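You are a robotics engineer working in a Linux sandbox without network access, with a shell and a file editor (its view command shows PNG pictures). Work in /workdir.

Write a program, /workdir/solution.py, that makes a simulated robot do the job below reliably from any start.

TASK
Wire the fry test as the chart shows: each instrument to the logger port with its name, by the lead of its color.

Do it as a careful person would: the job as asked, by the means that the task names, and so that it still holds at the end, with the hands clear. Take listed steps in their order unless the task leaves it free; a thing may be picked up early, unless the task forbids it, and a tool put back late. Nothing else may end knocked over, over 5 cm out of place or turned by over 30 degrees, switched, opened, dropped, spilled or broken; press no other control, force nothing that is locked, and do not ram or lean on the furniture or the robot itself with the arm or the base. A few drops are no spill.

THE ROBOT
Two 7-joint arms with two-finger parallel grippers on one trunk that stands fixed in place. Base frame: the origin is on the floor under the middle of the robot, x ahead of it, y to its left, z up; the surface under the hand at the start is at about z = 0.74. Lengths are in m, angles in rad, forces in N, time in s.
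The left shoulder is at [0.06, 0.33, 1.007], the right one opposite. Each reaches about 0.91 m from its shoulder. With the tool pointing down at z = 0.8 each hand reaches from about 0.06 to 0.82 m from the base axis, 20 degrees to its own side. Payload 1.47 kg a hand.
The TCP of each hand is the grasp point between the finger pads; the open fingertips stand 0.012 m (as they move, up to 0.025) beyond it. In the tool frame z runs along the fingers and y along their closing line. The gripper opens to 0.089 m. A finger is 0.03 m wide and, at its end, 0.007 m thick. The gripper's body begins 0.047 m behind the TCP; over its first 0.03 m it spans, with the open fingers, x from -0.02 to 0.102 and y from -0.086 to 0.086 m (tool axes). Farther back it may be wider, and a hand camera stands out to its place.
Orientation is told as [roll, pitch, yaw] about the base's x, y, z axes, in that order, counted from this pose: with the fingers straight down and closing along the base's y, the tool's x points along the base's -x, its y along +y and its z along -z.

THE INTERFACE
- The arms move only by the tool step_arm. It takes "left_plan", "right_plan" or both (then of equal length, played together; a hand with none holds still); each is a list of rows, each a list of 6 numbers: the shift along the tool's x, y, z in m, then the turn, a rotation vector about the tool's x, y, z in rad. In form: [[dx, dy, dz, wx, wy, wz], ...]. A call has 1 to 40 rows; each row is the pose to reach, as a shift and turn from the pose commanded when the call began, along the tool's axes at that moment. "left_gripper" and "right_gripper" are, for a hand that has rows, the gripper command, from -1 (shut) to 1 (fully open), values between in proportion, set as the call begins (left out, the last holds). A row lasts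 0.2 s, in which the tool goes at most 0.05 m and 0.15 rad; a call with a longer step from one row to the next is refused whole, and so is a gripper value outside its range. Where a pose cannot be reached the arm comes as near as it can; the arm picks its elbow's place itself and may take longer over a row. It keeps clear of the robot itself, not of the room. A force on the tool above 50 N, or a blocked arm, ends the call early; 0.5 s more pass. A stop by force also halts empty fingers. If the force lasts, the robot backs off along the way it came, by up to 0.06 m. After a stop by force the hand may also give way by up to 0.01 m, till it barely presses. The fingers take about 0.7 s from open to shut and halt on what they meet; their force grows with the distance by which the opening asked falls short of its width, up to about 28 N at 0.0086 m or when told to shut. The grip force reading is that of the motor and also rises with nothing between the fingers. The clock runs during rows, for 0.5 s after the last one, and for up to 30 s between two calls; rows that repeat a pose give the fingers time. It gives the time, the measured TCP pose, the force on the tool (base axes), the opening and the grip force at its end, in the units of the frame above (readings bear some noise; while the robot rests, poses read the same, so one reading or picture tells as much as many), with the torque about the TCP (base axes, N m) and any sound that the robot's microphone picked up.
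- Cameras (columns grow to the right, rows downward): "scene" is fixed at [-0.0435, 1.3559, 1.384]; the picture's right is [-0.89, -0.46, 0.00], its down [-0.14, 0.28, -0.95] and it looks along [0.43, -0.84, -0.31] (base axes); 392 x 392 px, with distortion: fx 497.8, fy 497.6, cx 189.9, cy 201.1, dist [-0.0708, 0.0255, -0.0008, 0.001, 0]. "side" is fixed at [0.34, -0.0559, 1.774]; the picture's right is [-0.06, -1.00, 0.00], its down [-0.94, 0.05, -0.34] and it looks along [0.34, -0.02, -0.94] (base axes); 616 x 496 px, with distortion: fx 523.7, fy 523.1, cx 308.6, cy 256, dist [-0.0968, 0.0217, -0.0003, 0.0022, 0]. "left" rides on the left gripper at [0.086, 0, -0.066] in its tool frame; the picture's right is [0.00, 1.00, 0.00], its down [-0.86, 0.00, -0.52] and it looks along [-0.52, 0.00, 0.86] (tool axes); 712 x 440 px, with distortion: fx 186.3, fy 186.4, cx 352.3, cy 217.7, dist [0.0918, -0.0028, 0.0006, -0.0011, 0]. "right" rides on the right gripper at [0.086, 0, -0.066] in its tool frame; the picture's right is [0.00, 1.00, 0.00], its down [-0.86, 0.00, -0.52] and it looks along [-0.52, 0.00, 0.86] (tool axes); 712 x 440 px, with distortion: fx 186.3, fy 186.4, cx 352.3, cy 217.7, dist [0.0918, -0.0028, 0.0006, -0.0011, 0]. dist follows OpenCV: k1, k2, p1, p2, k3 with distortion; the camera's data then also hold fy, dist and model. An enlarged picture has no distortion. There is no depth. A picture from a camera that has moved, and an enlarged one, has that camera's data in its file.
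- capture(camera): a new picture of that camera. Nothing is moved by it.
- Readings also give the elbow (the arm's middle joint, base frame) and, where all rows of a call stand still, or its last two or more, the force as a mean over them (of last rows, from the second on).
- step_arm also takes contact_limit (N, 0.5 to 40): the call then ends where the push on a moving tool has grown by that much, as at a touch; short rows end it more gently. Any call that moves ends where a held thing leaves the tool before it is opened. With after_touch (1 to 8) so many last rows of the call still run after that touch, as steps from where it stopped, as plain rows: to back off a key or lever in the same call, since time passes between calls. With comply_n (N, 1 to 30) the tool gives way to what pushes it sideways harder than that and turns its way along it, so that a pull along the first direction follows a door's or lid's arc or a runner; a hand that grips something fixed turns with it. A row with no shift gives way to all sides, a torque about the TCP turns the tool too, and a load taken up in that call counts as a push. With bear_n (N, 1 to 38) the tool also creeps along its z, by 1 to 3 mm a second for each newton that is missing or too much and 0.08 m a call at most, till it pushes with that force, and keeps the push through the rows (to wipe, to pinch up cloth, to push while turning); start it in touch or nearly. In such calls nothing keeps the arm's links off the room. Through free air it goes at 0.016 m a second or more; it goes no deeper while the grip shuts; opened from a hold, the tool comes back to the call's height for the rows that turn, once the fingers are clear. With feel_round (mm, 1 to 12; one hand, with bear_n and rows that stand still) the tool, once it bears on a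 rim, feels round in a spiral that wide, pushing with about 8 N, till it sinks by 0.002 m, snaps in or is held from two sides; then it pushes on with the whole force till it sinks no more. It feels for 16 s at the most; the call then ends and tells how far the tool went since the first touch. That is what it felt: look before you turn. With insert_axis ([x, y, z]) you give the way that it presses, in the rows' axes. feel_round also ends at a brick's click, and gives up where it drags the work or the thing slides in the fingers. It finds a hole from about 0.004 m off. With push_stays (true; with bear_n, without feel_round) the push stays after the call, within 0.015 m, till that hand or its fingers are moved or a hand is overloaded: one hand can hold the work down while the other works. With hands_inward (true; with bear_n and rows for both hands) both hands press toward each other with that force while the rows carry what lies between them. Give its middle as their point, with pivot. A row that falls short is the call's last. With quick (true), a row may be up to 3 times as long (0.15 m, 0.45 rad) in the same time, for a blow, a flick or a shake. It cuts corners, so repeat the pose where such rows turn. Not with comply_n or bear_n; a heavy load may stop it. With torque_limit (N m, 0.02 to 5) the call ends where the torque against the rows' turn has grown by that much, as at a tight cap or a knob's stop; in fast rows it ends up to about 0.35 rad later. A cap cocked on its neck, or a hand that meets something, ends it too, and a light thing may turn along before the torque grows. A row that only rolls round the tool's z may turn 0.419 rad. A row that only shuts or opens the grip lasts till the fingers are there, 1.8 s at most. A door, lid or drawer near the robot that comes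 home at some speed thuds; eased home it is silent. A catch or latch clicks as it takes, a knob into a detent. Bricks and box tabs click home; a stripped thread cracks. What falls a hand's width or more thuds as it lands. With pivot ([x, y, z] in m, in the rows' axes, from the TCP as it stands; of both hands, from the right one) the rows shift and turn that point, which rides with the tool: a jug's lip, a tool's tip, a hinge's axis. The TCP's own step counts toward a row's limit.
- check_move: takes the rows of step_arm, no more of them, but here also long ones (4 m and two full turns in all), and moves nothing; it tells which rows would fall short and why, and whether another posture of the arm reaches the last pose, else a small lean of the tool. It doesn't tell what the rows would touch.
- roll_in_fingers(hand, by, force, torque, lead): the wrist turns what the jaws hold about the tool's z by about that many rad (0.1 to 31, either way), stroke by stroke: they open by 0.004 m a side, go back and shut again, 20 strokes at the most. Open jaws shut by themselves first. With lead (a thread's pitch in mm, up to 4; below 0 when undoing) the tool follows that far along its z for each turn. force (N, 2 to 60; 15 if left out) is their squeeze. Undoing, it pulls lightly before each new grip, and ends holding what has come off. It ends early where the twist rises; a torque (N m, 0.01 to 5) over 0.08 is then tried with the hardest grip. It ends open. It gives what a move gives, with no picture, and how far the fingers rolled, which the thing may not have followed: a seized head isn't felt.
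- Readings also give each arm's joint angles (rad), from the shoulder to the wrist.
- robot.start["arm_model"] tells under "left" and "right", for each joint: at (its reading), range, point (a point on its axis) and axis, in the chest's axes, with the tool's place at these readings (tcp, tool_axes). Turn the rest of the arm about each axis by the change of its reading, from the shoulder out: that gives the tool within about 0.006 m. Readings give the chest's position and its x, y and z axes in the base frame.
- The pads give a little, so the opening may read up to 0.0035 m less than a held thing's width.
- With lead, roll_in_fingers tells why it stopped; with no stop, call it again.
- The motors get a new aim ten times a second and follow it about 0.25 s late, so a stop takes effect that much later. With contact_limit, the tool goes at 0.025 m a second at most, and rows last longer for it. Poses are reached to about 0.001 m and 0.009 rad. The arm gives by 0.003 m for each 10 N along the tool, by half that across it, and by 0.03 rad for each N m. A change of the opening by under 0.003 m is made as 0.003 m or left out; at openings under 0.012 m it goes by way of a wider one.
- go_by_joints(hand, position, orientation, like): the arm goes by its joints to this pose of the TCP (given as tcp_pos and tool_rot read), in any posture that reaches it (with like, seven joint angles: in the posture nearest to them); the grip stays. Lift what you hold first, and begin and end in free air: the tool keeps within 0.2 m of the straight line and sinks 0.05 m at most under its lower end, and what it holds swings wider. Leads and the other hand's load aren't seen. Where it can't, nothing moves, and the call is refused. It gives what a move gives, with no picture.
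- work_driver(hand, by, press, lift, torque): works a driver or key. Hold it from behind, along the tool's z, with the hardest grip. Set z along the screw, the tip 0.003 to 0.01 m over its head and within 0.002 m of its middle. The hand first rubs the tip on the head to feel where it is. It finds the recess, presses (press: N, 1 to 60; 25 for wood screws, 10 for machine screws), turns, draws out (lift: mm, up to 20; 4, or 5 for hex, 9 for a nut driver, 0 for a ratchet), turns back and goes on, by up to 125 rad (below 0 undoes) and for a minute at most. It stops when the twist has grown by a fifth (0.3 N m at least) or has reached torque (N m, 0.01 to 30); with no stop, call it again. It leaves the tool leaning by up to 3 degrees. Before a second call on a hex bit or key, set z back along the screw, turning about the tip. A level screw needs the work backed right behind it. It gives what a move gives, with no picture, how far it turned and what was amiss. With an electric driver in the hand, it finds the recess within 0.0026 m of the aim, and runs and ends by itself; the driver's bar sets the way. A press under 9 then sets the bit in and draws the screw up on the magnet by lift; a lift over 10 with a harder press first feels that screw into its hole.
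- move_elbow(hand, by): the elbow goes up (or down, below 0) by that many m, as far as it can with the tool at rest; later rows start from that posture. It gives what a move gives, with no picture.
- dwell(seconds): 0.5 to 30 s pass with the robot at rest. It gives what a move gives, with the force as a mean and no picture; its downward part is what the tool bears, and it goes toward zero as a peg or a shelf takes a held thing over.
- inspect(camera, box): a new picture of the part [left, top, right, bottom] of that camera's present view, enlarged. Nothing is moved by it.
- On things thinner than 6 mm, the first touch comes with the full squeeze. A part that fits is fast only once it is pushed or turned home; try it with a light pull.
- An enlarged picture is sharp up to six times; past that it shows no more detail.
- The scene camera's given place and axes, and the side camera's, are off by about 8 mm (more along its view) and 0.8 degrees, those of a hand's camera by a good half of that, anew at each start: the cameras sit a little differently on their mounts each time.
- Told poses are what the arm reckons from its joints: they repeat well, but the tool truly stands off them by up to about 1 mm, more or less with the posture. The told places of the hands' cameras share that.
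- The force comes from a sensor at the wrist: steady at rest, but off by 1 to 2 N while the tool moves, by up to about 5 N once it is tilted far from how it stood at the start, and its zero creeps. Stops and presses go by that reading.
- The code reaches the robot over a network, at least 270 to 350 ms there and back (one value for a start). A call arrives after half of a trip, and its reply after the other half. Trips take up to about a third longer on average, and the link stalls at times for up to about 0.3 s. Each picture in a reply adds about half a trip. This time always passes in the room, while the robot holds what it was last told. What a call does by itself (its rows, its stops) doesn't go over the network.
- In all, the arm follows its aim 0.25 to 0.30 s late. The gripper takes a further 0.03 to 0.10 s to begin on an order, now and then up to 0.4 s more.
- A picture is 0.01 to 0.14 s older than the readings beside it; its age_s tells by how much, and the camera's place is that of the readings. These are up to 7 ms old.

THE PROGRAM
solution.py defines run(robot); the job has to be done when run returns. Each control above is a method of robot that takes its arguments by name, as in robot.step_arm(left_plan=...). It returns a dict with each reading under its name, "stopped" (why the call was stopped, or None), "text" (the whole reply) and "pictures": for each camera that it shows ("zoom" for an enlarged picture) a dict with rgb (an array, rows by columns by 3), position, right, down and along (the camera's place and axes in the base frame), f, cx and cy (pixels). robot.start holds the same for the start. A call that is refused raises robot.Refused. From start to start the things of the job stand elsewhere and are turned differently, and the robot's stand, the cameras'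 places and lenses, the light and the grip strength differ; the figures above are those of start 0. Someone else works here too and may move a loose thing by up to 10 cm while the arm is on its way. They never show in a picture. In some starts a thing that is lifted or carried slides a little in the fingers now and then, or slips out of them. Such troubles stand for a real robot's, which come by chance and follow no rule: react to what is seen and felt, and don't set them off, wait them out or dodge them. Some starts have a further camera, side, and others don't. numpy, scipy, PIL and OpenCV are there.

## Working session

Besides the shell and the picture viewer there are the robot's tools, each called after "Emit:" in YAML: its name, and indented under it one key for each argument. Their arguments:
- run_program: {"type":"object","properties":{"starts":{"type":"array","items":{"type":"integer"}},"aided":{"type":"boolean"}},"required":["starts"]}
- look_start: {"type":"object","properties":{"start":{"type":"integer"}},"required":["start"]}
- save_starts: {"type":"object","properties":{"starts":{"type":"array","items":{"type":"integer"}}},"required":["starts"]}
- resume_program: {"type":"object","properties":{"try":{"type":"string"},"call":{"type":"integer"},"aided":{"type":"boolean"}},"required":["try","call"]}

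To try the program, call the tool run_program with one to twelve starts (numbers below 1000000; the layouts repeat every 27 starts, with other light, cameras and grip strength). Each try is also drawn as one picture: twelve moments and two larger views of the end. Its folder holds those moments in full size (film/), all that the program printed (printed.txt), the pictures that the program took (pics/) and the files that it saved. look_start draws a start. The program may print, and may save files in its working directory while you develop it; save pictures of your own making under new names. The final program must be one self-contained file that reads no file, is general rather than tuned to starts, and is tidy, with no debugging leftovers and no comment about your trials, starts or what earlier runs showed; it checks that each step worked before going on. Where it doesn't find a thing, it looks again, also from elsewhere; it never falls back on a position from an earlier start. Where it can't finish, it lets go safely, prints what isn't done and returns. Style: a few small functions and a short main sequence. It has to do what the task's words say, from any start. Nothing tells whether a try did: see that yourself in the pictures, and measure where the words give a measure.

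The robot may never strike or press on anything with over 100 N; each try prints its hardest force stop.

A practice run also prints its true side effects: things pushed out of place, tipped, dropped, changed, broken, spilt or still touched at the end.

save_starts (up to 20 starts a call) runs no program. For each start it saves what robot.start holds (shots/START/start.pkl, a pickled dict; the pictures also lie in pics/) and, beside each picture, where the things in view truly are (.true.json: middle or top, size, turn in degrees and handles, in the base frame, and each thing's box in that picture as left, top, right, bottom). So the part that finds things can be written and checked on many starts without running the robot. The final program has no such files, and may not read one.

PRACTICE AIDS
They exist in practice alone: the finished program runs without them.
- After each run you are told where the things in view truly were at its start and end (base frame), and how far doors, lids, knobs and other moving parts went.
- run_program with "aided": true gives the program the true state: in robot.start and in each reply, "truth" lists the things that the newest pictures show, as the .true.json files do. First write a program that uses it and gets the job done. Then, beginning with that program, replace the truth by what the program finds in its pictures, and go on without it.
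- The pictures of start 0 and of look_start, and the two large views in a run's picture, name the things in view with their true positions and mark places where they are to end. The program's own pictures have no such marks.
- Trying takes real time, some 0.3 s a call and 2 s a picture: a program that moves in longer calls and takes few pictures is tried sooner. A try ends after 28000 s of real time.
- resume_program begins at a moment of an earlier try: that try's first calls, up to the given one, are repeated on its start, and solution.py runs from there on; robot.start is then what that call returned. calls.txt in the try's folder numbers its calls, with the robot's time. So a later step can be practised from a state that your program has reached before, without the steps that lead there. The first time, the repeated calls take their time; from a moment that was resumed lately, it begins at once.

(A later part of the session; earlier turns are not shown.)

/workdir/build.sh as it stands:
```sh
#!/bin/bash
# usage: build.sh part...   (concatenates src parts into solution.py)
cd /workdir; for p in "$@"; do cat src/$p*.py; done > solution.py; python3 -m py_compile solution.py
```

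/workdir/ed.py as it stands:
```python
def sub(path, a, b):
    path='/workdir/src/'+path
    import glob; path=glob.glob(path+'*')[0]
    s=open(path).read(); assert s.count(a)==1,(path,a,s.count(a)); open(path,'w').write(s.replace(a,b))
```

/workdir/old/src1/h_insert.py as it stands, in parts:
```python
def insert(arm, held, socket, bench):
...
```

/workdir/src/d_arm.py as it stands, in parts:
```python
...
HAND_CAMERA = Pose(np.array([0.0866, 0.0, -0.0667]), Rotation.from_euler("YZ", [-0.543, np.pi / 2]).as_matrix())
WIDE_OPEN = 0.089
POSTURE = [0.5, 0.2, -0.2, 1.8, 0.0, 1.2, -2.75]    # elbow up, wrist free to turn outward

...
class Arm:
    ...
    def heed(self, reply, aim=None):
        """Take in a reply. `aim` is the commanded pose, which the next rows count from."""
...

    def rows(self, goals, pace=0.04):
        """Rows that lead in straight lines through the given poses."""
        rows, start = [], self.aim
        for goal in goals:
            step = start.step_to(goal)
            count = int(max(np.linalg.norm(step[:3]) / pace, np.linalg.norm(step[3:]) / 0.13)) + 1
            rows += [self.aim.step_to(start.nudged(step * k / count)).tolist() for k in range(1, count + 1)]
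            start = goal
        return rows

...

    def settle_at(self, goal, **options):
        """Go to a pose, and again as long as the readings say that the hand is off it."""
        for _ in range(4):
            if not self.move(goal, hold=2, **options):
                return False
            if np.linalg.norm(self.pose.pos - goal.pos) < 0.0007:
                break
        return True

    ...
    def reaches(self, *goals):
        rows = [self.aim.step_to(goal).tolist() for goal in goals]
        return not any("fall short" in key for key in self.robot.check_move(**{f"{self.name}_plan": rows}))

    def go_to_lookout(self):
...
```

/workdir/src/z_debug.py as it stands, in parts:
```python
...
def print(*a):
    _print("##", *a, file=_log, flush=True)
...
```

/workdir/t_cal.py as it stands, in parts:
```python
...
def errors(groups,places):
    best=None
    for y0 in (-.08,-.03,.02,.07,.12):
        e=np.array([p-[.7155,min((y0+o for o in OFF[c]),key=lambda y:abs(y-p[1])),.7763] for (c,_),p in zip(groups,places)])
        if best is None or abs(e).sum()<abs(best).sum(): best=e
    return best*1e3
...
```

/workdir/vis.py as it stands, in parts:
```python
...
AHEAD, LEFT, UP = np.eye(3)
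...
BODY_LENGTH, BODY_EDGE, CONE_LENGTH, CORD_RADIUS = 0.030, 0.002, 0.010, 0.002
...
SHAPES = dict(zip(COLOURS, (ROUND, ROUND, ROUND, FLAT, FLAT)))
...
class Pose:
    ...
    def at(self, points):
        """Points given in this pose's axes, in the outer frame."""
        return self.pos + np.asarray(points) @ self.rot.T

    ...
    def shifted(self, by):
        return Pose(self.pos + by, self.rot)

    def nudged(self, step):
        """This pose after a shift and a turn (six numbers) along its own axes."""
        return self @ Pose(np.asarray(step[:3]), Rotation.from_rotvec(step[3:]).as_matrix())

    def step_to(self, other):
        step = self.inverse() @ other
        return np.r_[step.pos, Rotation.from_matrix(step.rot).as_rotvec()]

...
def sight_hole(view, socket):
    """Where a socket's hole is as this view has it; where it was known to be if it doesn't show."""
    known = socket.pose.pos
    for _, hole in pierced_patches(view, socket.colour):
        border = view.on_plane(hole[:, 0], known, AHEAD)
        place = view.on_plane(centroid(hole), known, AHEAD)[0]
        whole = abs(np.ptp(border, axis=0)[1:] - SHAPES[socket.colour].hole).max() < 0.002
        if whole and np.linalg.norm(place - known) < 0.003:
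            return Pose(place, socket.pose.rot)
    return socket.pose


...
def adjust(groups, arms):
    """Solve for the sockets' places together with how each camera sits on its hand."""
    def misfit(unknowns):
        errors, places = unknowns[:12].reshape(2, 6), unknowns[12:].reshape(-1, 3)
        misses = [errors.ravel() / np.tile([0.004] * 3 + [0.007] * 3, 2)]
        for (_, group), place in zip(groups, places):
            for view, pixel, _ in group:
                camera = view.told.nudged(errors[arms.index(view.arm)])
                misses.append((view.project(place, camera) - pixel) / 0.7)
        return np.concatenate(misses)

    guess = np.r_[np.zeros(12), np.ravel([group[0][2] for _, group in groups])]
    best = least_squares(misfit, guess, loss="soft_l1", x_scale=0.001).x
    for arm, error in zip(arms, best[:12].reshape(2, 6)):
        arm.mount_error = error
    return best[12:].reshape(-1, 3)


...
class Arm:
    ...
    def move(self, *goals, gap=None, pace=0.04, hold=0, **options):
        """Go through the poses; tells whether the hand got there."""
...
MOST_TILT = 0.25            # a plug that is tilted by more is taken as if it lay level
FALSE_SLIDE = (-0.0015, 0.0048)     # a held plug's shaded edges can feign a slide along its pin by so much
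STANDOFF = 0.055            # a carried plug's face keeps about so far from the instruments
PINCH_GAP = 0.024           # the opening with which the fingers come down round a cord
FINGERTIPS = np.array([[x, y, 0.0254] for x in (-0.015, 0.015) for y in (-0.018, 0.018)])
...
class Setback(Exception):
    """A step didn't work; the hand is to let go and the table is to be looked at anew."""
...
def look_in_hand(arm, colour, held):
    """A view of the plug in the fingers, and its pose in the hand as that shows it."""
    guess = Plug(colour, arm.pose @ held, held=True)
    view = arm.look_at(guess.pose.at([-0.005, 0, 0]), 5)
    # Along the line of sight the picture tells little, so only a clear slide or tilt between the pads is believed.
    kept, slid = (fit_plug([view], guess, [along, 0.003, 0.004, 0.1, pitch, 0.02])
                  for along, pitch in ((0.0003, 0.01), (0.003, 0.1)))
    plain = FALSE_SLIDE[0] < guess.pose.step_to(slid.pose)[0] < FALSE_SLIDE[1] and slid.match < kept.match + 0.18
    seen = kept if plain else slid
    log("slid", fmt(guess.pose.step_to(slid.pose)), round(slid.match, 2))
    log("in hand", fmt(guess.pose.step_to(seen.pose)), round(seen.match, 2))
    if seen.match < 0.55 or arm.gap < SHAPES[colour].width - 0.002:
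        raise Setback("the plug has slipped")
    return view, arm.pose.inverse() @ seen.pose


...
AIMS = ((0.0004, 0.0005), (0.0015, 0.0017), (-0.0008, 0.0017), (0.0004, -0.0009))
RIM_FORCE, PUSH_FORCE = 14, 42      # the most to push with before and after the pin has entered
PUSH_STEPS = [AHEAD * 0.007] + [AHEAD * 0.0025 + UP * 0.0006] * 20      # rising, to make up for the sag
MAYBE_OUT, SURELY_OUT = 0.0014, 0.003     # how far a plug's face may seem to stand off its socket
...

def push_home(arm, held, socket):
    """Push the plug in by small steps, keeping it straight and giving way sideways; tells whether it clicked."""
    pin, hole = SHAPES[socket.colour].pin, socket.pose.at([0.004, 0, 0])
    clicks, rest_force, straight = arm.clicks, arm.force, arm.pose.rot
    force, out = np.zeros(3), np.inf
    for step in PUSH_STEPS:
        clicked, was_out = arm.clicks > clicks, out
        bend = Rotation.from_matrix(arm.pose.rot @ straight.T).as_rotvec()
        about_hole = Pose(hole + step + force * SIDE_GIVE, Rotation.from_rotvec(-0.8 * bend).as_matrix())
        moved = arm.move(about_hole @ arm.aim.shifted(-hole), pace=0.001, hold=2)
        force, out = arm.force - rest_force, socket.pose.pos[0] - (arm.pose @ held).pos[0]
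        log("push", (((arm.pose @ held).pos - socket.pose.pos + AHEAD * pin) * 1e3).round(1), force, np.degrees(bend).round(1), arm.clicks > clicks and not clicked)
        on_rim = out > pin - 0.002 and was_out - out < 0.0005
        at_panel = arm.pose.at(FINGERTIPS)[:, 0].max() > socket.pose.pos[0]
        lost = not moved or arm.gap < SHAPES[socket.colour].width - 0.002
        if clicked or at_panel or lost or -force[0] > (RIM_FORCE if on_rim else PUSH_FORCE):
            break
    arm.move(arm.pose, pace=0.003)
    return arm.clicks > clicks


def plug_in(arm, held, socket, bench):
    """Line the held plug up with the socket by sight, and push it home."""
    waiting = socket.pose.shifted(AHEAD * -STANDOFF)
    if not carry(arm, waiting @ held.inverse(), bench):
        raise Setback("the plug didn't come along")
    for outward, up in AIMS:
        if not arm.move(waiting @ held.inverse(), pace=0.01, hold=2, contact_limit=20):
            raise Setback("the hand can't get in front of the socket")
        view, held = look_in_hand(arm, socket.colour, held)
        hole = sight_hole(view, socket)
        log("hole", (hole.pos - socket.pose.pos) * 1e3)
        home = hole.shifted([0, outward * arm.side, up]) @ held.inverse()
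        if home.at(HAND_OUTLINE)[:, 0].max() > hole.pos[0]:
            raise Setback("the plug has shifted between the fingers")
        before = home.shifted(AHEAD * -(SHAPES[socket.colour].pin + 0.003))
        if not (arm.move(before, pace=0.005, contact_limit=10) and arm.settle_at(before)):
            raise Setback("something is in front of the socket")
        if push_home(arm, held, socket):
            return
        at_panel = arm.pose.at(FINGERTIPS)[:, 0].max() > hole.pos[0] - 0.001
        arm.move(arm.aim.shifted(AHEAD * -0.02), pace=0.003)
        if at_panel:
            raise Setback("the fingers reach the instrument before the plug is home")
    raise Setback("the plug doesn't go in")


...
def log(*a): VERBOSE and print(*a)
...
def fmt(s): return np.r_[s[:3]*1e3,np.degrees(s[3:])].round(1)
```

```bash
cd /workdir; mkdir -p old/src7 && cp src/* old/src7/; cat ed.py; cat > /tmp/e1.py <<'EOF'
import sys; sys.path.insert(0,'/workdir')
from ed import sub
sub('c_','''    """Solve for the sockets' places together with how each camera sits on its hand."""''','''    """Solve for the places of the sockets, which stand in a level row, and for how each camera sits on its hand."""''')
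sub('c_','''        misses = [errors.ravel() / np.tile([0.004] * 3 + [0.007] * 3, 2)]
''','''        off_row = (places - places.mean(axis=0))[:, ::2]
        misses = [errors.ravel() / np.tile([0.004] * 3 + [0.007] * 3, 2), off_row.ravel() / 0.0003]
''')
sub('c_','np.linalg.norm(place - known) < 0.003','np.linalg.norm(place - known) < 0.006')
sub('g_','''FALSE_SLIDE = (-0.0015, 0.0048)     # a held plug's shaded edges can feign a slide along its pin by so much
''','''FALSE_SLIDE = (-0.002, 0.0052)      # a held plug's shaded edges can feign a slide along its pin by so much,
FALSE_TILT = 0.095                  # and a tilt by so much
''')
sub('g_','''    plain = FALSE_SLIDE[0] < guess.pose.step_to(slid.pose)[0] < FALSE_SLIDE[1] and slid.match < kept.match + 0.18
    seen = kept if plain else slid
''','''    slide, _, _, _, tilt, _ = guess.pose.step_to(slid.pose)
    feigned = FALSE_SLIDE[0] < slide < FALSE_SLIDE[1] and abs(tilt) < FALSE_TILT and slid.match < kept.match + 0.35
    seen = kept if feigned or slid.match < kept.match else slid
''')
sub('h_','''RIM_FORCE, PUSH_FORCE = 14, 42      # the most to push with before and after the pin has entered
''','''RIM_DEPTH, SURE_DEPTH = 0.002, 0.004     # how deep a pin may seem to be while it is on the hole's rim, and once it is in
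RIM_FORCE, PUSH_FORCE = 14, 40           # the most to push with at those depths
''')
sub('h_','''def push_home(arm, held, socket):''','''def pin_depth(arm, held, socket):
    return (arm.pose @ held).pos[0] + SHAPES[socket.colour].pin - socket.pose.pos[0]


def push_home(arm, held, socket):''')
sub('h_','''    pin, hole = SHAPES[socket.colour].pin, socket.pose.at([0.004, 0, 0])
    clicks, rest_force, straight = arm.clicks, arm.force, arm.pose.rot
    force, out = np.zeros(3), np.inf
    for step in PUSH_STEPS:
        clicked, was_out = arm.clicks > clicks, out
''','''    hole = socket.pose.at([0.004, 0, 0])
    clicks, rest_force, straight = arm.clicks, arm.force, arm.pose.rot
    force, depth = np.zeros(3), -np.inf
    for step in PUSH_STEPS:
        clicked, depth_before = arm.clicks > clicks, depth
''')
sub('h_','''        force, out = arm.force - rest_force, socket.pose.pos[0] - (arm.pose @ held).pos[0]
''','''        force, depth = arm.force - rest_force, pin_depth(arm, held, socket)
''')
sub('h_','AHEAD * pin) * 1e3)','AHEAD * SHAPES[socket.colour].pin) * 1e3)')
sub('h_','''        on_rim = out > pin - 0.002 and was_out - out < 0.0005
''','''        stalled = depth - depth_before < 0.0005
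        most = np.interp(depth, [RIM_DEPTH, SURE_DEPTH], [RIM_FORCE, PUSH_FORCE]) if stalled else PUSH_FORCE
''')
sub('h_','-force[0] > (RIM_FORCE if on_rim else PUSH_FORCE)','-force[0] > most')
sub('h_','''        at_panel = arm.pose.at(FINGERTIPS)[:, 0].max() > hole.pos[0] - 0.001
        arm.move(arm.aim.shifted(AHEAD * -0.02), pace=0.003)
        if at_panel:
            raise Setback("the fingers reach the instrument before the plug is home")
''','''        jammed = pin_depth(arm, held, socket) > SURE_DEPTH
        arm.move(arm.aim.shifted(AHEAD * -0.02), pace=0.003)
        if jammed:
            raise Setback("the plug jams or slides in the fingers")
''')
EOF
python3 /tmp/e1.py; sed -n 1,40p src/h_*
```

```text
def sub(path, a, b):
    path='/workdir/src/'+path
    import glob; path=glob.glob(path+'*')[0]
    s=open(path).read(); assert s.count(a)==1,(path,a,s.count(a)); open(path,'w').write(s.replace(a,b))
# ------------------------------------------------------------------ plugging in

# Aims beside a hole's middle (outward, up), in the order in which they are tried. A pushing hand sags inward and down.
AIMS = ((0.0004, 0.0005), (0.0015, 0.0017), (-0.0008, 0.0017), (0.0004, -0.0009))
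RIM_DEPTH, SURE_DEPTH = 0.002, 0.004     # how deep a pin may seem to be while it is on the hole's rim, and once it is in
RIM_FORCE, PUSH_FORCE = 14, 40           # the most to push with at those depths
PUSH_STEPS = [AHEAD * 0.007] + [AHEAD * 0.0025 + UP * 0.0006] * 20      # rising, to make up for the sag
MAYBE_OUT, SURELY_OUT = 0.0014, 0.003     # how far a plug's face may seem to stand off its socket
SIDE_GIVE = np.array([0, 1 / 5000, 1 / 3500])       # m for each N across the push


def pin_depth(arm, held, socket):
    return (arm.pose @ held).pos[0] + SHAPES[socket.colour].pin - socket.pose.pos[0]


def push_home(arm, held, socket):
    """Push the plug in by small steps, keeping it straight and giving way sideways; tells whether it clicked."""
    hole = socket.pose.at([0.004, 0, 0])
    clicks, rest_force, straight = arm.clicks, arm.force, arm.pose.rot
    force, depth = np.zeros(3), -np.inf
    for step in PUSH_STEPS:
        clicked, depth_before = arm.clicks > clicks, depth
        bend = Rotation.from_matrix(arm.pose.rot @ straight.T).as_rotvec()
        about_hole = Pose(hole + step + force * SIDE_GIVE, Rotation.from_rotvec(-0.8 * bend).as_matrix())
        moved = arm.move(about_hole @ arm.aim.shifted(-hole), pace=0.001, hold=2)
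        force, depth = arm.force - rest_force, pin_depth(arm, held, socket)
        log("push", (((arm.pose @ held).pos - socket.pose.pos + AHEAD * SHAPES[socket.colour].pin) * 1e3).round(1), force, np.degrees(bend).round(1), arm.clicks > clicks and not clicked)
        stalled = depth - depth_before < 0.0005
        most = np.interp(depth, [RIM_DEPTH, SURE_DEPTH], [RIM_FORCE, PUSH_FORCE]) if stalled else PUSH_FORCE
        at_panel = arm.pose.at(FINGERTIPS)[:, 0].max() > socket.pose.pos[0]
        lost = not moved or arm.gap < SHAPES[socket.colour].width - 0.002
        if clicked or at_panel or lost or -force[0] > most:
            break
    arm.move(arm.pose, pace=0.003)
    return arm.clicks > clicks


def plug_in(arm, held, socket, bench):
    """Line the held plug up with the socket by sight, and push it home."""
    waiting = socket.pose.shifted(AHEAD * -STANDOFF)
```

```bash
cd /workdir; cat > src/v_slide.py <<'EOF'


# ================================================================== development only: a wrong belief stands in for a slide
_seat = seat
_rng3 = np.random.default_rng(); _slides = []
def seat(arm, held, socket, bench):
    if len(_slides) < 3 and _rng3.random() < 0.35:
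        kind = _rng3.integers(3); s = _rng3.choice([-1, 1]) * _rng3.uniform(0.4, 1)
        step = np.array([[0.006 * s, 0, 0, 0, 0, 0], [0, 0, 0.005 * s, 0, 0, 0], [0, 0, 0, 0, 0.25 * s, 0]][kind])
        m = np.array([BODY_LENGTH / 2, 0, 0, 0, 0, 0])
        held = held.nudged(step - m).nudged(m)
        _slides.append(1); print("F", ["along", "up", "pitch"][kind], fmt(step).sum())
    return _seat(arm, held, socket, bench)
EOF
./build.sh a_ b_ c_ d_ e_ f_ g_ h_ i_ j_ v_ z_
```

```text
(no output)
```

Emit:
run_program:
  starts: [8117,8119,8120,8121,8122,8123,8124,8125,8126]

```text
start 8117: the program ran to its end; ended at 877 s after 475 calls; force stops 0; side effects: none; picture: runs/023_start8117/film.png
truly, at the start (base frame, m): yellow lead middle [0.517, 0.235, 0.743]; yellow plug middle [0.627, 0.372, 0.746], turned -101.0 degrees; yellow plug middle [0.569, 0.067, 0.746], turned -101.0 degrees; red lead middle [0.584, 0.18, 0.743]; red plug middle [0.602, 0.301, 0.746], turned -73.0 degrees; red plug middle [0.668, 0.091, 0.746], turned -73.0 degrees; green lead middle [0.597, -0.194, 0.743]; green plug middle [0.662, -0.085, 0.746], turned -95.0 degrees; green plug middle [0.64, -0.314, 0.746], turned -95.0 degrees; white lead middle [0.555, -0.212, 0.743]; white plug middle [0.63, -0.048, 0.745], turned -88.0 degrees; white plug middle [0.639, -0.37, 0.745], turned -88.0 degrees; blue lead middle [0.517, -0.19, 0.743]; blue plug middle [0.644, 0.007, 0.745], turned -96.0 degrees; blue plug middle [0.603, -0.409, 0.745], turned -96.0 degrees
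truly, at the end (base frame, m): yellow lead middle [0.589, 0.184, 0.757]; yellow plug middle [0.703, 0.27, 0.776], turned -90.0 degrees; yellow plug middle [0.703, 0.104, 0.776], turned -90.0 degrees; red lead middle [0.643, 0.143, 0.761]; red plug middle [0.703, 0.185, 0.776], turned -90.0 degrees; red plug middle [0.703, 0.062, 0.776], turned -89.0 degrees; green lead middle [0.624, -0.061, 0.767]; green plug middle [0.703, 0.02, 0.776], turned -90.0 degrees; green plug middle [0.703, -0.145, 0.776], turned -90.0 degrees; white lead middle [0.591, -0.128, 0.757]; white plug middle [0.7, -0.022, 0.776], turned -90.0 degrees; white plug middle [0.7, -0.235, 0.776], turned -90.0 degrees; blue lead middle [0.556, -0.2, 0.753]; blue plug middle [0.7, -0.064, 0.776], turned -90.0 degrees; blue plug middle [0.7, -0.325, 0.776], turned -90.0 degrees

start 8119: the program ran to its end; ended at 960 s after 520 calls; force stops 0; side effects: none; picture: runs/023_start8119/film.png
truly, at the start (base frame, m): yellow lead middle [0.522, 0.177, 0.743]; yellow plug middle [0.552, 0.35, 0.746], turned -72.0 degrees; yellow plug middle [0.648, 0.055, 0.746], turned -72.0 degrees; red lead middle [0.638, 0.282, 0.743]; red plug middle [0.716, 0.376, 0.746], turned -104.0 degrees; red plug middle [0.664, 0.162, 0.746], turned -104.0 degrees; green lead middle [0.59, -0.2, 0.743]; green plug middle [0.628, -0.079, 0.746], turned -82.0 degrees; green plug middle [0.659, -0.307, 0.746], turned -82.0 degrees; white lead middle [0.532, -0.187, 0.743]; white plug middle [0.608, -0.025, 0.745], turned -89.0 degrees; white plug middle [0.615, -0.347, 0.745], turned -89.0 degrees; blue lead middle [0.488, -0.209, 0.735]; blue plug middle [0.554, 0.016, 0.745], turned -79.0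 degrees; blue plug middle [0.633, -0.394, 0.745], turned -79.0 degrees
truly, at the end (base frame, m): yellow lead middle [0.589, 0.185, 0.756]; yellow plug middle [0.703, 0.27, 0.776], turned -90.0 degrees; yellow plug middle [0.703, 0.104, 0.776], turned -90.0 degrees; red lead middle [0.621, 0.122, 0.764]; red plug middle [0.703, 0.185, 0.776], turned -91.0 degrees; red plug middle [0.703, 0.062, 0.776], turned -90.0 degrees; green lead middle [0.624, -0.061, 0.766]; green plug middle [0.703, 0.02, 0.776], turned -91.0 degrees; green plug middle [0.703, -0.145, 0.776], turned -90.0 degrees; white lead middle [0.591, -0.13, 0.757]; white plug middle [0.7, -0.022, 0.776], turned -90.0 degrees; white plug middle [0.7, -0.235, 0.776], turned -90.0 degrees; blue lead middle [0.556, -0.2, 0.753]; blue plug middle [0.7, -0.064, 0.776], turned -90.0 degrees; blue plug middle [0.7, -0.325, 0.776], turned -90.0 degrees

start 8120: the program ran to its end; ended at 892 s after 495 calls; force stops 0; side effects: none; picture: runs/023_start8120/film.png
truly, at the start (base frame, m): yellow lead middle [0.547, 0.276, 0.743]; yellow plug middle [0.63, 0.431, 0.746], turned -90.0 degrees; yellow plug middle [0.628, 0.121, 0.746], turned -90.0 degrees; red lead middle [0.616, 0.278, 0.743]; red plug middle [0.674, 0.385, 0.746], turned -93.0 degrees; red plug middle [0.664, 0.166, 0.746], turned -93.0 degrees; green lead middle [0.592, -0.155, 0.743]; green plug middle [0.656, -0.045, 0.746], turned -95.0 degrees; green plug middle [0.636, -0.274, 0.746], turned -95.0 degrees; white lead middle [0.558, -0.159, 0.743]; white plug middle [0.636, 0.003, 0.745], turned -89.0 degrees; white plug middle [0.639, -0.319, 0.745], turned -89.0 degrees; blue lead middle [0.493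, -0.157, 0.733]; blue plug middle [0.588, 0.057, 0.745], turned -87.0 degrees; blue plug middle [0.613, -0.36, 0.745], turned -87.0 degrees
truly, at the end (base frame, m): yellow lead middle [0.589, 0.235, 0.756]; yellow plug middle [0.703, 0.32, 0.776], turned -90.0 degrees; yellow plug middle [0.703, 0.154, 0.776], turned -90.0 degrees; red lead middle [0.621, 0.171, 0.764]; red plug middle [0.703, 0.235, 0.776], turned -91.0 degrees; red plug middle [0.703, 0.112, 0.776], turned -89.0 degrees; green lead middle [0.624, -0.011, 0.766]; green plug middle [0.703, 0.07, 0.776], turned -91.0 degrees; green plug middle [0.703, -0.095, 0.776], turned -90.0 degrees; white lead middle [0.591, -0.078, 0.757]; white plug middle [0.7, 0.028, 0.776], turned -90.0 degrees; white plug middle [0.7, -0.185, 0.776], turned -90.0 degrees; blue lead middle [0.556, -0.151, 0.753]; blue plug middle [0.7, -0.014, 0.776], turned -90.0 degrees; blue plug middle [0.7, -0.275, 0.776], turned -90.0 degrees

start 8121: the program ran to its end; ended at 975 s after 536 calls; force stops 0; side effects: none; picture: runs/023_start8121/film.png
truly, at the start (base frame, m): yellow lead middle [0.597, 0.243, 0.743]; yellow plug middle [0.706, 0.381, 0.746], turned -100.0 degrees; yellow plug middle [0.65, 0.076, 0.746], turned -100.0 degrees; red lead middle [0.613, 0.232, 0.743]; red plug middle [0.667, 0.342, 0.746], turned -90.0 degrees; red plug middle [0.666, 0.122, 0.746], turned -90.0 degrees; green lead middle [0.596, -0.214, 0.743]; green plug middle [0.647, -0.097, 0.746], turned -88.0 degrees; green plug middle [0.653, -0.327, 0.746], turned -88.0 degrees; white lead middle [0.542, -0.203, 0.743]; white plug middle [0.632, -0.048, 0.745], turned -94.0 degrees; white plug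 middle [0.611, -0.369, 0.745], turned -94.0 degrees; blue lead middle [0.519, -0.213, 0.743]; blue plug middle [0.602, 0.006, 0.745], turned -84.0 degrees; blue plug middle [0.649, -0.409, 0.745], turned -83.0 degrees
truly, at the end (base frame, m): yellow lead middle [0.589, 0.185, 0.757]; yellow plug middle [0.703, 0.27, 0.776], turned -90.0 degrees; yellow plug middle [0.703, 0.104, 0.776], turned -90.0 degrees; red lead middle [0.621, 0.121, 0.764]; red plug middle [0.703, 0.185, 0.776], turned -91.0 degrees; red plug middle [0.703, 0.062, 0.776], turned -89.0 degrees; green lead middle [0.624, -0.061, 0.766]; green plug middle [0.702, 0.02, 0.776], turned -91.0 degrees; green plug middle [0.703, -0.145, 0.776], turned -90.0 degrees; white lead middle [0.591, -0.132, 0.757]; white plug middle [0.7, -0.022, 0.776], turned -90.0 degrees; white plug middle [0.7, -0.235, 0.776], turned -90.0 degrees; blue lead middle [0.556, -0.202, 0.753]; blue plug middle [0.7, -0.064, 0.776], turned -90.0 degrees; blue plug middle [0.7, -0.325, 0.776], turned -90.0 degrees

start 8122: the program ran to its end; ended at 919 s after 500 calls; force stops 0; side effects: none; picture: runs/023_start8122/film.png
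truly, at the start (base frame, m): yellow lead middle [0.497, 0.146, 0.742]; yellow plug middle [0.552, 0.313, 0.746], turned -80.0 degrees; yellow plug middle [0.604, 0.008, 0.746], turned -80.0 degrees; red lead middle [0.593, 0.195, 0.743]; red plug middle [0.662, 0.296, 0.746], turned -98.0 degrees; red plug middle [0.63, 0.079, 0.746], turned -98.0 degrees; green lead middle [0.61, -0.264, 0.743]; green plug middle [0.664, -0.148, 0.746], turned -90.0 degrees; green plug middle [0.664, -0.379, 0.746], turned -90.0 degrees; white lead middle [0.533, -0.259, 0.743]; white plug middle [0.607, -0.096, 0.745], turned -88.0 degrees; white plug middle [0.618, -0.418, 0.745], turned -88.0 degrees; blue lead middle [0.509, -0.244, 0.743]; blue plug middle [0.62, -0.037, 0.745], turned -91.0 degrees; blue plug middle [0.612, -0.455, 0.745], turned -91.0 degrees
truly, at the end (base frame, m): yellow lead middle [0.589, 0.135, 0.757]; yellow plug middle [0.703, 0.22, 0.776], turned -90.0 degrees; yellow plug middle [0.703, 0.054, 0.776], turned -90.0 degrees; red lead middle [0.621, 0.071, 0.764]; red plug middle [0.703, 0.135, 0.776], turned -90.0 degrees; red plug middle [0.703, 0.012, 0.776], turned -89.0 degrees; green lead middle [0.624, -0.111, 0.766]; green plug middle [0.703, -0.03, 0.776], turned -91.0 degrees; green plug middle [0.703, -0.195, 0.776], turned -90.0 degrees; white lead middle [0.591, -0.178, 0.756]; white plug middle [0.7, -0.072, 0.776], turned -90.0 degrees; white plug middle [0.7, -0.285, 0.775], turned -90.0 degrees; blue lead middle [0.556, -0.25, 0.753]; blue plug middle [0.7, -0.114, 0.776], turned -90.0 degrees; blue plug middle [0.7, -0.375, 0.776], turned -90.0 degrees

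start 8123: the program ran to its end; ended at 889 s after 489 calls; force stops 0; side effects: none; picture: runs/023_start8123/film.png
truly, at the start (base frame, m): yellow lead middle [0.531, 0.119, 0.743]; yellow plug middle [0.614, 0.274, 0.746], turned -90.0 degrees; yellow plug middle [0.612, -0.036, 0.746], turned -90.0 degrees; red lead middle [0.634, 0.15, 0.743]; red plug middle [0.709, 0.246, 0.746], turned -102.0 degrees; red plug middle [0.663, 0.031, 0.746], turned -102.0 degrees; green lead middle [0.575, -0.285, 0.743]; green plug middle [0.649, -0.182, 0.746], turned -100.0 degrees; green plug middle [0.608, -0.408, 0.746], turned -100.0 degrees; white lead middle [0.551, -0.283, 0.743]; white plug middle [0.66, -0.14, 0.745], turned -101.0 degrees; white plug middle [0.598, -0.456, 0.745], turned -101.0 degrees; blue lead middle [0.493, -0.294, 0.735]; blue plug middle [0.619, -0.095, 0.745], turned -95.0 degrees; blue plug middle [0.583, -0.511, 0.745], turned -95.0 degrees
truly, at the end (base frame, m): yellow lead middle [0.589, 0.085, 0.757]; yellow plug middle [0.703, 0.17, 0.776], turned -90.0 degrees; yellow plug middle [0.703, 0.004, 0.776], turned -90.0 degrees; red lead middle [0.621, 0.021, 0.764]; red plug middle [0.703, 0.085, 0.776], turned -90.0 degrees; red plug middle [0.703, -0.038, 0.776], turned -89.0 degrees; green lead middle [0.624, -0.161, 0.767]; green plug middle [0.703, -0.08, 0.776], turned -91.0 degrees; green plug middle [0.703, -0.245, 0.776], turned -90.0 degrees; white lead middle [0.591, -0.228, 0.758]; white plug middle [0.7, -0.122, 0.776], turned -90.0 degrees; white plug middle [0.7, -0.335, 0.777], turned -90.0 degrees; blue lead middle [0.555, -0.295, 0.753]; blue plug middle [0.7, -0.164, 0.776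], turned -90.0 degrees; blue plug middle [0.7, -0.425, 0.776], turned -90.0 degrees

start 8124: the program ran to its end; ended at 864 s after 471 calls; force stops 0; side effects: none; picture: runs/023_start8124/film.png
truly, at the start (base frame, m): yellow lead middle [0.507, 0.136, 0.742]; yellow plug middle [0.544, 0.307, 0.746], turned -74.0 degrees; yellow plug middle [0.628, 0.009, 0.746], turned -74.0 degrees; red lead middle [0.593, 0.237, 0.743]; red plug middle [0.686, 0.316, 0.746], turned -114.0 degrees; red plug middle [0.597, 0.114, 0.746], turned -114.0 degrees; green lead middle [0.564, -0.233, 0.743]; green plug middle [0.636, -0.128, 0.746], turned -99.0 degrees; green plug middle [0.599, -0.355, 0.746], turned -99.0 degrees; white lead middle [0.554, -0.241, 0.743]; white plug middle [0.64, -0.084, 0.745], turned -93.0 degrees; white plug middle [0.626, -0.406, 0.745], turned -92.0 degrees; blue lead middle [0.476, -0.251, 0.71]; blue plug middle [0.556, -0.035, 0.747], turned -80.0 degrees; blue plug middle [0.595, -0.449, 0.746], turned -91.0 degrees
truly, at the end (base frame, m): yellow lead middle [0.588, 0.135, 0.757]; yellow plug middle [0.703, 0.22, 0.776], turned -89.0 degrees; yellow plug middle [0.703, 0.054, 0.776], turned -90.0 degrees; red lead middle [0.621, 0.071, 0.764]; red plug middle [0.703, 0.135, 0.776], turned -90.0 degrees; red plug middle [0.703, 0.012, 0.776], turned -90.0 degrees; green lead middle [0.624, -0.111, 0.766]; green plug middle [0.703, -0.03, 0.776], turned -90.0 degrees; green plug middle [0.703, -0.195, 0.776], turned -90.0 degrees; white lead middle [0.591, -0.178, 0.757]; white plug middle [0.7, -0.072, 0.776], turned -91.0 degrees; white plug middle [0.7, -0.285, 0.776], turned -90.0 degrees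; blue lead middle [0.555, -0.245, 0.753]; blue plug middle [0.7, -0.114, 0.776], turned -90.0 degrees; blue plug middle [0.7, -0.375, 0.776], turned -90.0 degrees

start 8125: the program ran to its end; ended at 825 s after 445 calls; force stops 0; side effects: none; picture: runs/023_start8125/film.png
truly, at the start (base frame, m): yellow lead middle [0.545, 0.204, 0.743]; yellow plug middle [0.601, 0.371, 0.746], turned -81.0 degrees; yellow plug middle [0.652, 0.065, 0.746], turned -81.0 degrees; red lead middle [0.615, 0.28, 0.743]; red plug middle [0.686, 0.379, 0.746], turned -100.0 degrees; red plug middle [0.65, 0.162, 0.746], turned -100.0 degrees; green lead middle [0.568, -0.142, 0.744]; green plug middle [0.586, -0.015, 0.746], turned -73.0 degrees; green plug middle [0.648, -0.252, 0.746], turned -90.0 degrees; white lead middle [0.555, -0.181, 0.743]; white plug middle [0.662, -0.037, 0.745], turned -101.0 degrees; white plug middle [0.595, -0.352, 0.745], turned -101.0 degrees; blue lead middle [0.515, -0.182, 0.743]; blue plug middle [0.626, 0.025, 0.745], turned -91.0 degrees; blue plug middle [0.618, -0.393, 0.745], turned -91.0 degrees
truly, at the end (base frame, m): yellow lead middle [0.588, 0.185, 0.756]; yellow plug middle [0.703, 0.27, 0.776], turned -89.0 degrees; yellow plug middle [0.703, 0.104, 0.776], turned -90.0 degrees; red lead middle [0.621, 0.121, 0.764]; red plug middle [0.703, 0.185, 0.776], turned -91.0 degrees; red plug middle [0.703, 0.062, 0.776], turned -89.0 degrees; green lead middle [0.624, -0.061, 0.764]; green plug middle [0.703, 0.02, 0.776], turned -91.0 degrees; green plug middle [0.703, -0.145, 0.776], turned -89.0 degrees; white lead middle [0.59, -0.129, 0.756]; white plug middle [0.7, -0.022, 0.776], turned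 -90.0 degrees; white plug middle [0.7, -0.235, 0.776], turned -90.0 degrees; blue lead middle [0.555, -0.199, 0.754]; blue plug middle [0.7, -0.064, 0.776], turned -91.0 degrees; blue plug middle [0.7, -0.325, 0.776], turned -90.0 degrees

start 8126: the program ran to its end; ended at 831 s after 465 calls; force stops 0; side effects: none; picture: runs/023_start8126/film.png
truly, at the start (base frame, m): yellow lead middle [0.53, 0.135, 0.743]; yellow plug middle [0.582, 0.302, 0.746], turned -79.0 degrees; yellow plug middle [0.64, -0.002, 0.746], turned -79.0 degrees; red lead middle [0.65, 0.199, 0.743]; red plug middle [0.731, 0.291, 0.746], turned -106.0 degrees; red plug middle [0.672, 0.079, 0.746], turned -106.0 degrees; green lead middle [0.571, -0.261, 0.745]; green plug middle [0.612, -0.145, 0.747], turned -89.0 degrees; green plug middle [0.639, -0.37, 0.746], turned -86.0 degrees; white lead middle [0.572, -0.237, 0.743]; white plug middle [0.672, -0.088, 0.745], turned -97.0 degrees; white plug middle [0.63, -0.407, 0.745], turned -98.0 degrees; blue lead middle [0.507, -0.265, 0.742]; blue plug middle [0.595, -0.047, 0.745], turned -85.0 degrees; blue plug middle [0.633, -0.464, 0.745], turned -85.0 degrees
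truly, at the end (base frame, m): yellow lead middle [0.589, 0.135, 0.757]; yellow plug middle [0.703, 0.22, 0.776], turned -90.0 degrees; yellow plug middle [0.703, 0.054, 0.776], turned -90.0 degrees; red lead middle [0.621, 0.071, 0.764]; red plug middle [0.703, 0.135, 0.776], turned -90.0 degrees; red plug middle [0.703, 0.012, 0.776], turned -89.0 degrees; green lead middle [0.624, -0.11, 0.766]; green plug middle [0.703, -0.03, 0.776], turned -91.0 degrees; green plug middle [0.703, -0.195, 0.776], turned -90.0 degrees; white lead middle [0.591, -0.181, 0.757]; white plug middle [0.7, -0.072, 0.776], turned -90.0 degrees; white plug middle [0.7, -0.285, 0.776], turned -90.0 degrees; blue lead middle [0.556, -0.251, 0.753]; blue plug middle [0.7, -0.114, 0.776], turned -90.0 degrees; blue plug middle [0.7, -0.375, 0.776], turned -90.0 degrees
```

```bash
cd /workdir; python3 sm.py 023 | sed 's/<[0-9]*: /</g'
```

```text
8117: r16 y22 gp bp w14 <F pitch 9.4> b16 g16 <F up 4.8> G33 <F along 5.6> R25 W24 Y16 B18 | seats 0.5 0.1 0.3 0.2 0.2 0.4 0.1 0.4 0.2 0.6 (10)
8119: y22 gp w11 b20 <F up 3.3> r21 Wp g18 G21 <F pitch 11.4> R11 W13 Yx238 <F pitch -7.9> <jams or slides in the > B13 Y14 | seats 0.4 -0.2 0.8 0.1 -0.1 0.5 0.6 0.6 0.5 0.5 (10)
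8120: gp w11 b16 <F pitch 9.4> rp y12 <F along 3.1> Yp r16 g20 <F along 3.8> G19 R15 W22 Y15 B14 | seats 0.3 -0.3 0.4 -0.3 -0.3 0.4 0.1 0.2 0. 0.4 (10)
8121: gp w21 rp y16 <F up -3.9> b22 gx421 <F pitch 13.8> <doesn't go in> r18 g19 <F pitch 11.9> G22 R15 W17 Y20 B24 | seats 0.1 0.2 0.4 -0. -0.2 -0.5 0.5 0.5 0.4 0.6 (10)
8122: w26 rp y23 r39 <F along 5.1> <jams or slides in the > b12 g20 r17 G20 R18 W18 Y18 B14 | seats 0.3 0. 0.7 0.4 0.1 0.8 0.7 1. 1.2 1.3 (10)
8123: rp y21 r14 gp bp w20 <F pitch 7.7> b22 g18 <F up 2.9> G18 R22 W21 Y21 B15 | seats 0.3 -0.1 0.4 -0.3 -0.5 -0.3 -0.1 0.1 -0.2 0.2 (10)
8124: gp w13 rp y39 <F pitch 13.8> b21 R20 <F pitch 9.9> g18 <F up -4.1> G17 R14 W14 Y12 B19 | seats 0.4 0.4 0.5 0.3 0.1 0.5 0.2 0.2 0.2 0.5 (10)
8125: y20 <F along -2.4> w17 <F along 3.1> r21 bp g20 b13 R21 G17 <F up -3.0> W13 Y13 B21 | seats 0.8 0.1 0.8 -0.1 -0. 0.5 0.5 0.8 0.9 0.8 (10)
8126: rp y19 r18 Gp w19 b17 G24 <F along 5.9> G15 R12 <F up 4.2> W13 Y22 B14 | seats 0.3 0.2 0.4 0. -0.3 0. 1.3 1. 0.7 1.3 (10)
```

```bash
cd /workdir; cat > /tmp/e2.py <<'EOF'
import sys; sys.path.insert(0,'/workdir')
from ed import sub
import re
s=open('/workdir/src/d_arm.py').read()
a=s.index('    def rows(self'); b=s.index('    def settle_at')
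s=s[:a]+'''    def path(self, goals, pace):
        """Poses, a row apart, that lead in straight lines through the goals."""
        poses = []
        for start, goal in zip((self.aim, *goals), goals):
            step = start.step_to(goal)
            count = int(max(np.linalg.norm(step[:3]) / pace, np.linalg.norm(step[3:]) / 0.13)) + 1
            poses += [start.nudged(step * k / count) for k in range(1, count + 1)]
        return poses

    def plan(self, poses):
        return {f"{self.name}_plan": [self.aim.step_to(pose).tolist() for pose in poses]}

    def move(self, *goals, gap=None, pace=0.04, hold=0, **options):
        """Go through the goals and stay at the last for `hold` rows; tells whether the hand got there."""
        poses = self.path(goals, pace)
        poses += poses[-1:] * hold
        if gap is not None:
            options[f"{self.name}_gripper"] = 2 * gap / WIDE_OPEN - 1
        for first in range(0, len(poses), MOST_ROWS):
            part = poses[first:first + MOST_ROWS]
            reply = self.robot.step_arm(**self.plan(part), **options)
            arrived = not reply["stopped"] and not any("out of reach" in key for key in reply)
            self.heed(reply, part[-1] if arrived else None)
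            if not arrived:
                return False
        return True

'''+s[b:]
open('/workdir/src/d_arm.py','w').write(s)
sub('d_','''        rows = [self.aim.step_to(goal).tolist() for goal in goals]
        return not any("fall short" in key for key in self.robot.check_move(**{f"{self.name}_plan": rows}))
''','''        return not any("fall short" in key for key in self.robot.check_move(**self.plan(goals)))
''')
sub('d_','WIDE_OPEN = 0.089\n','WIDE_OPEN, MOST_ROWS = 0.089, 40\n')
sub('d_','''    def settle_at(self, goal, **options):''','''    def settle_at(self, goal):''')
sub('d_','self.move(goal, hold=2, **options)','self.move(goal, hold=2)')
EOF
grep -n "bear_n\|settle_at(" src/[a-j]_*; python3 /tmp/e2.py; cat > mkfinal.sh <<'EOF'
#!/bin/bash
cd /workdir; cat src/[a-j]_*.py | grep -v '^ *log(' > final.py
python3 -m py_compile final.py && python3 -m pyflakes final.py 2>&1 | head; awk 'length>120{print FILENAME":"NR": "length}' final.py | tr '\n' ' '; wc -l final.py
EOF
bash mkfinal.sh; awk 'length>120' final.py
```

```text
src/d_arm.py:50:        self.heed(reply, goals[-1] if arrived and "bear_n" not in options else None)
src/d_arm.py:53:    def settle_at(self, goal, **options):
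src/g_hand.py:67:    arm.settle_at(grip.nudged([0, 0, -0.045, 0, 0, 0]))
src/g_hand.py:125:    arm.settle_at(pinch.shifted(UP * 0.05))
src/h_insert.py:53:        if not (arm.move(before, pace=0.005, contact_limit=10) and arm.settle_at(before)):
python3.13: No module named pyflakes
final.py:510: 127 final.py:651: 123 final.py:699: 123 final.py:759: 121 final.py:916: 125 final.py:945: 128 final.py:1019: 121 final.py:1028: 131 final.py:1054: 130 1100 final.py
        return next((colour for colour, mask in self.masks.items() if colour != plug.colour and np.sum(mask & body) > 3), None)
    grip = plug.pose @ about_middle @ tool_pose([(BODY_LENGTH / 2 - GRIP_BEHIND) * lean, 0, rise], pitch=GRIP_PITCH * lean)
    """Lift the hand and bring it over the goal, off the instruments and above the plugs in them; tells if it got there."""
RIM_DEPTH, SURE_DEPTH = 0.002, 0.004     # how deep a pin may seem to be while it is on the hole's rim, and once it is in
        min(travel, 0.08) * (20 + 60 * ramp(to_plug, 0.3, 0.15)) + 10 * ramp(travel, 0.03, 0.06) * ramp(to_plug, 0.09, 0.05))
                + sum(6 * ramp(abs(socket.pose.pos[1] - middle[1]), 0.036, 0.024) for socket in bench.sockets if socket.filled))
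    """The arm and the action that draw a socket's plug, covered or out of sight, along by its cord; None if none can."""
        goal = max(goals, key=lambda goal: np.linalg.norm(goal.pos - end) * (table.edge + 0.01 < goal.pos[0] < bench.front - 0.07))
        socket.filled = plug is not None and socket.pose.pos[0] - plug.pose.pos[0] < (SURELY_OUT if socket.pressed else MAYBE_OUT)
```

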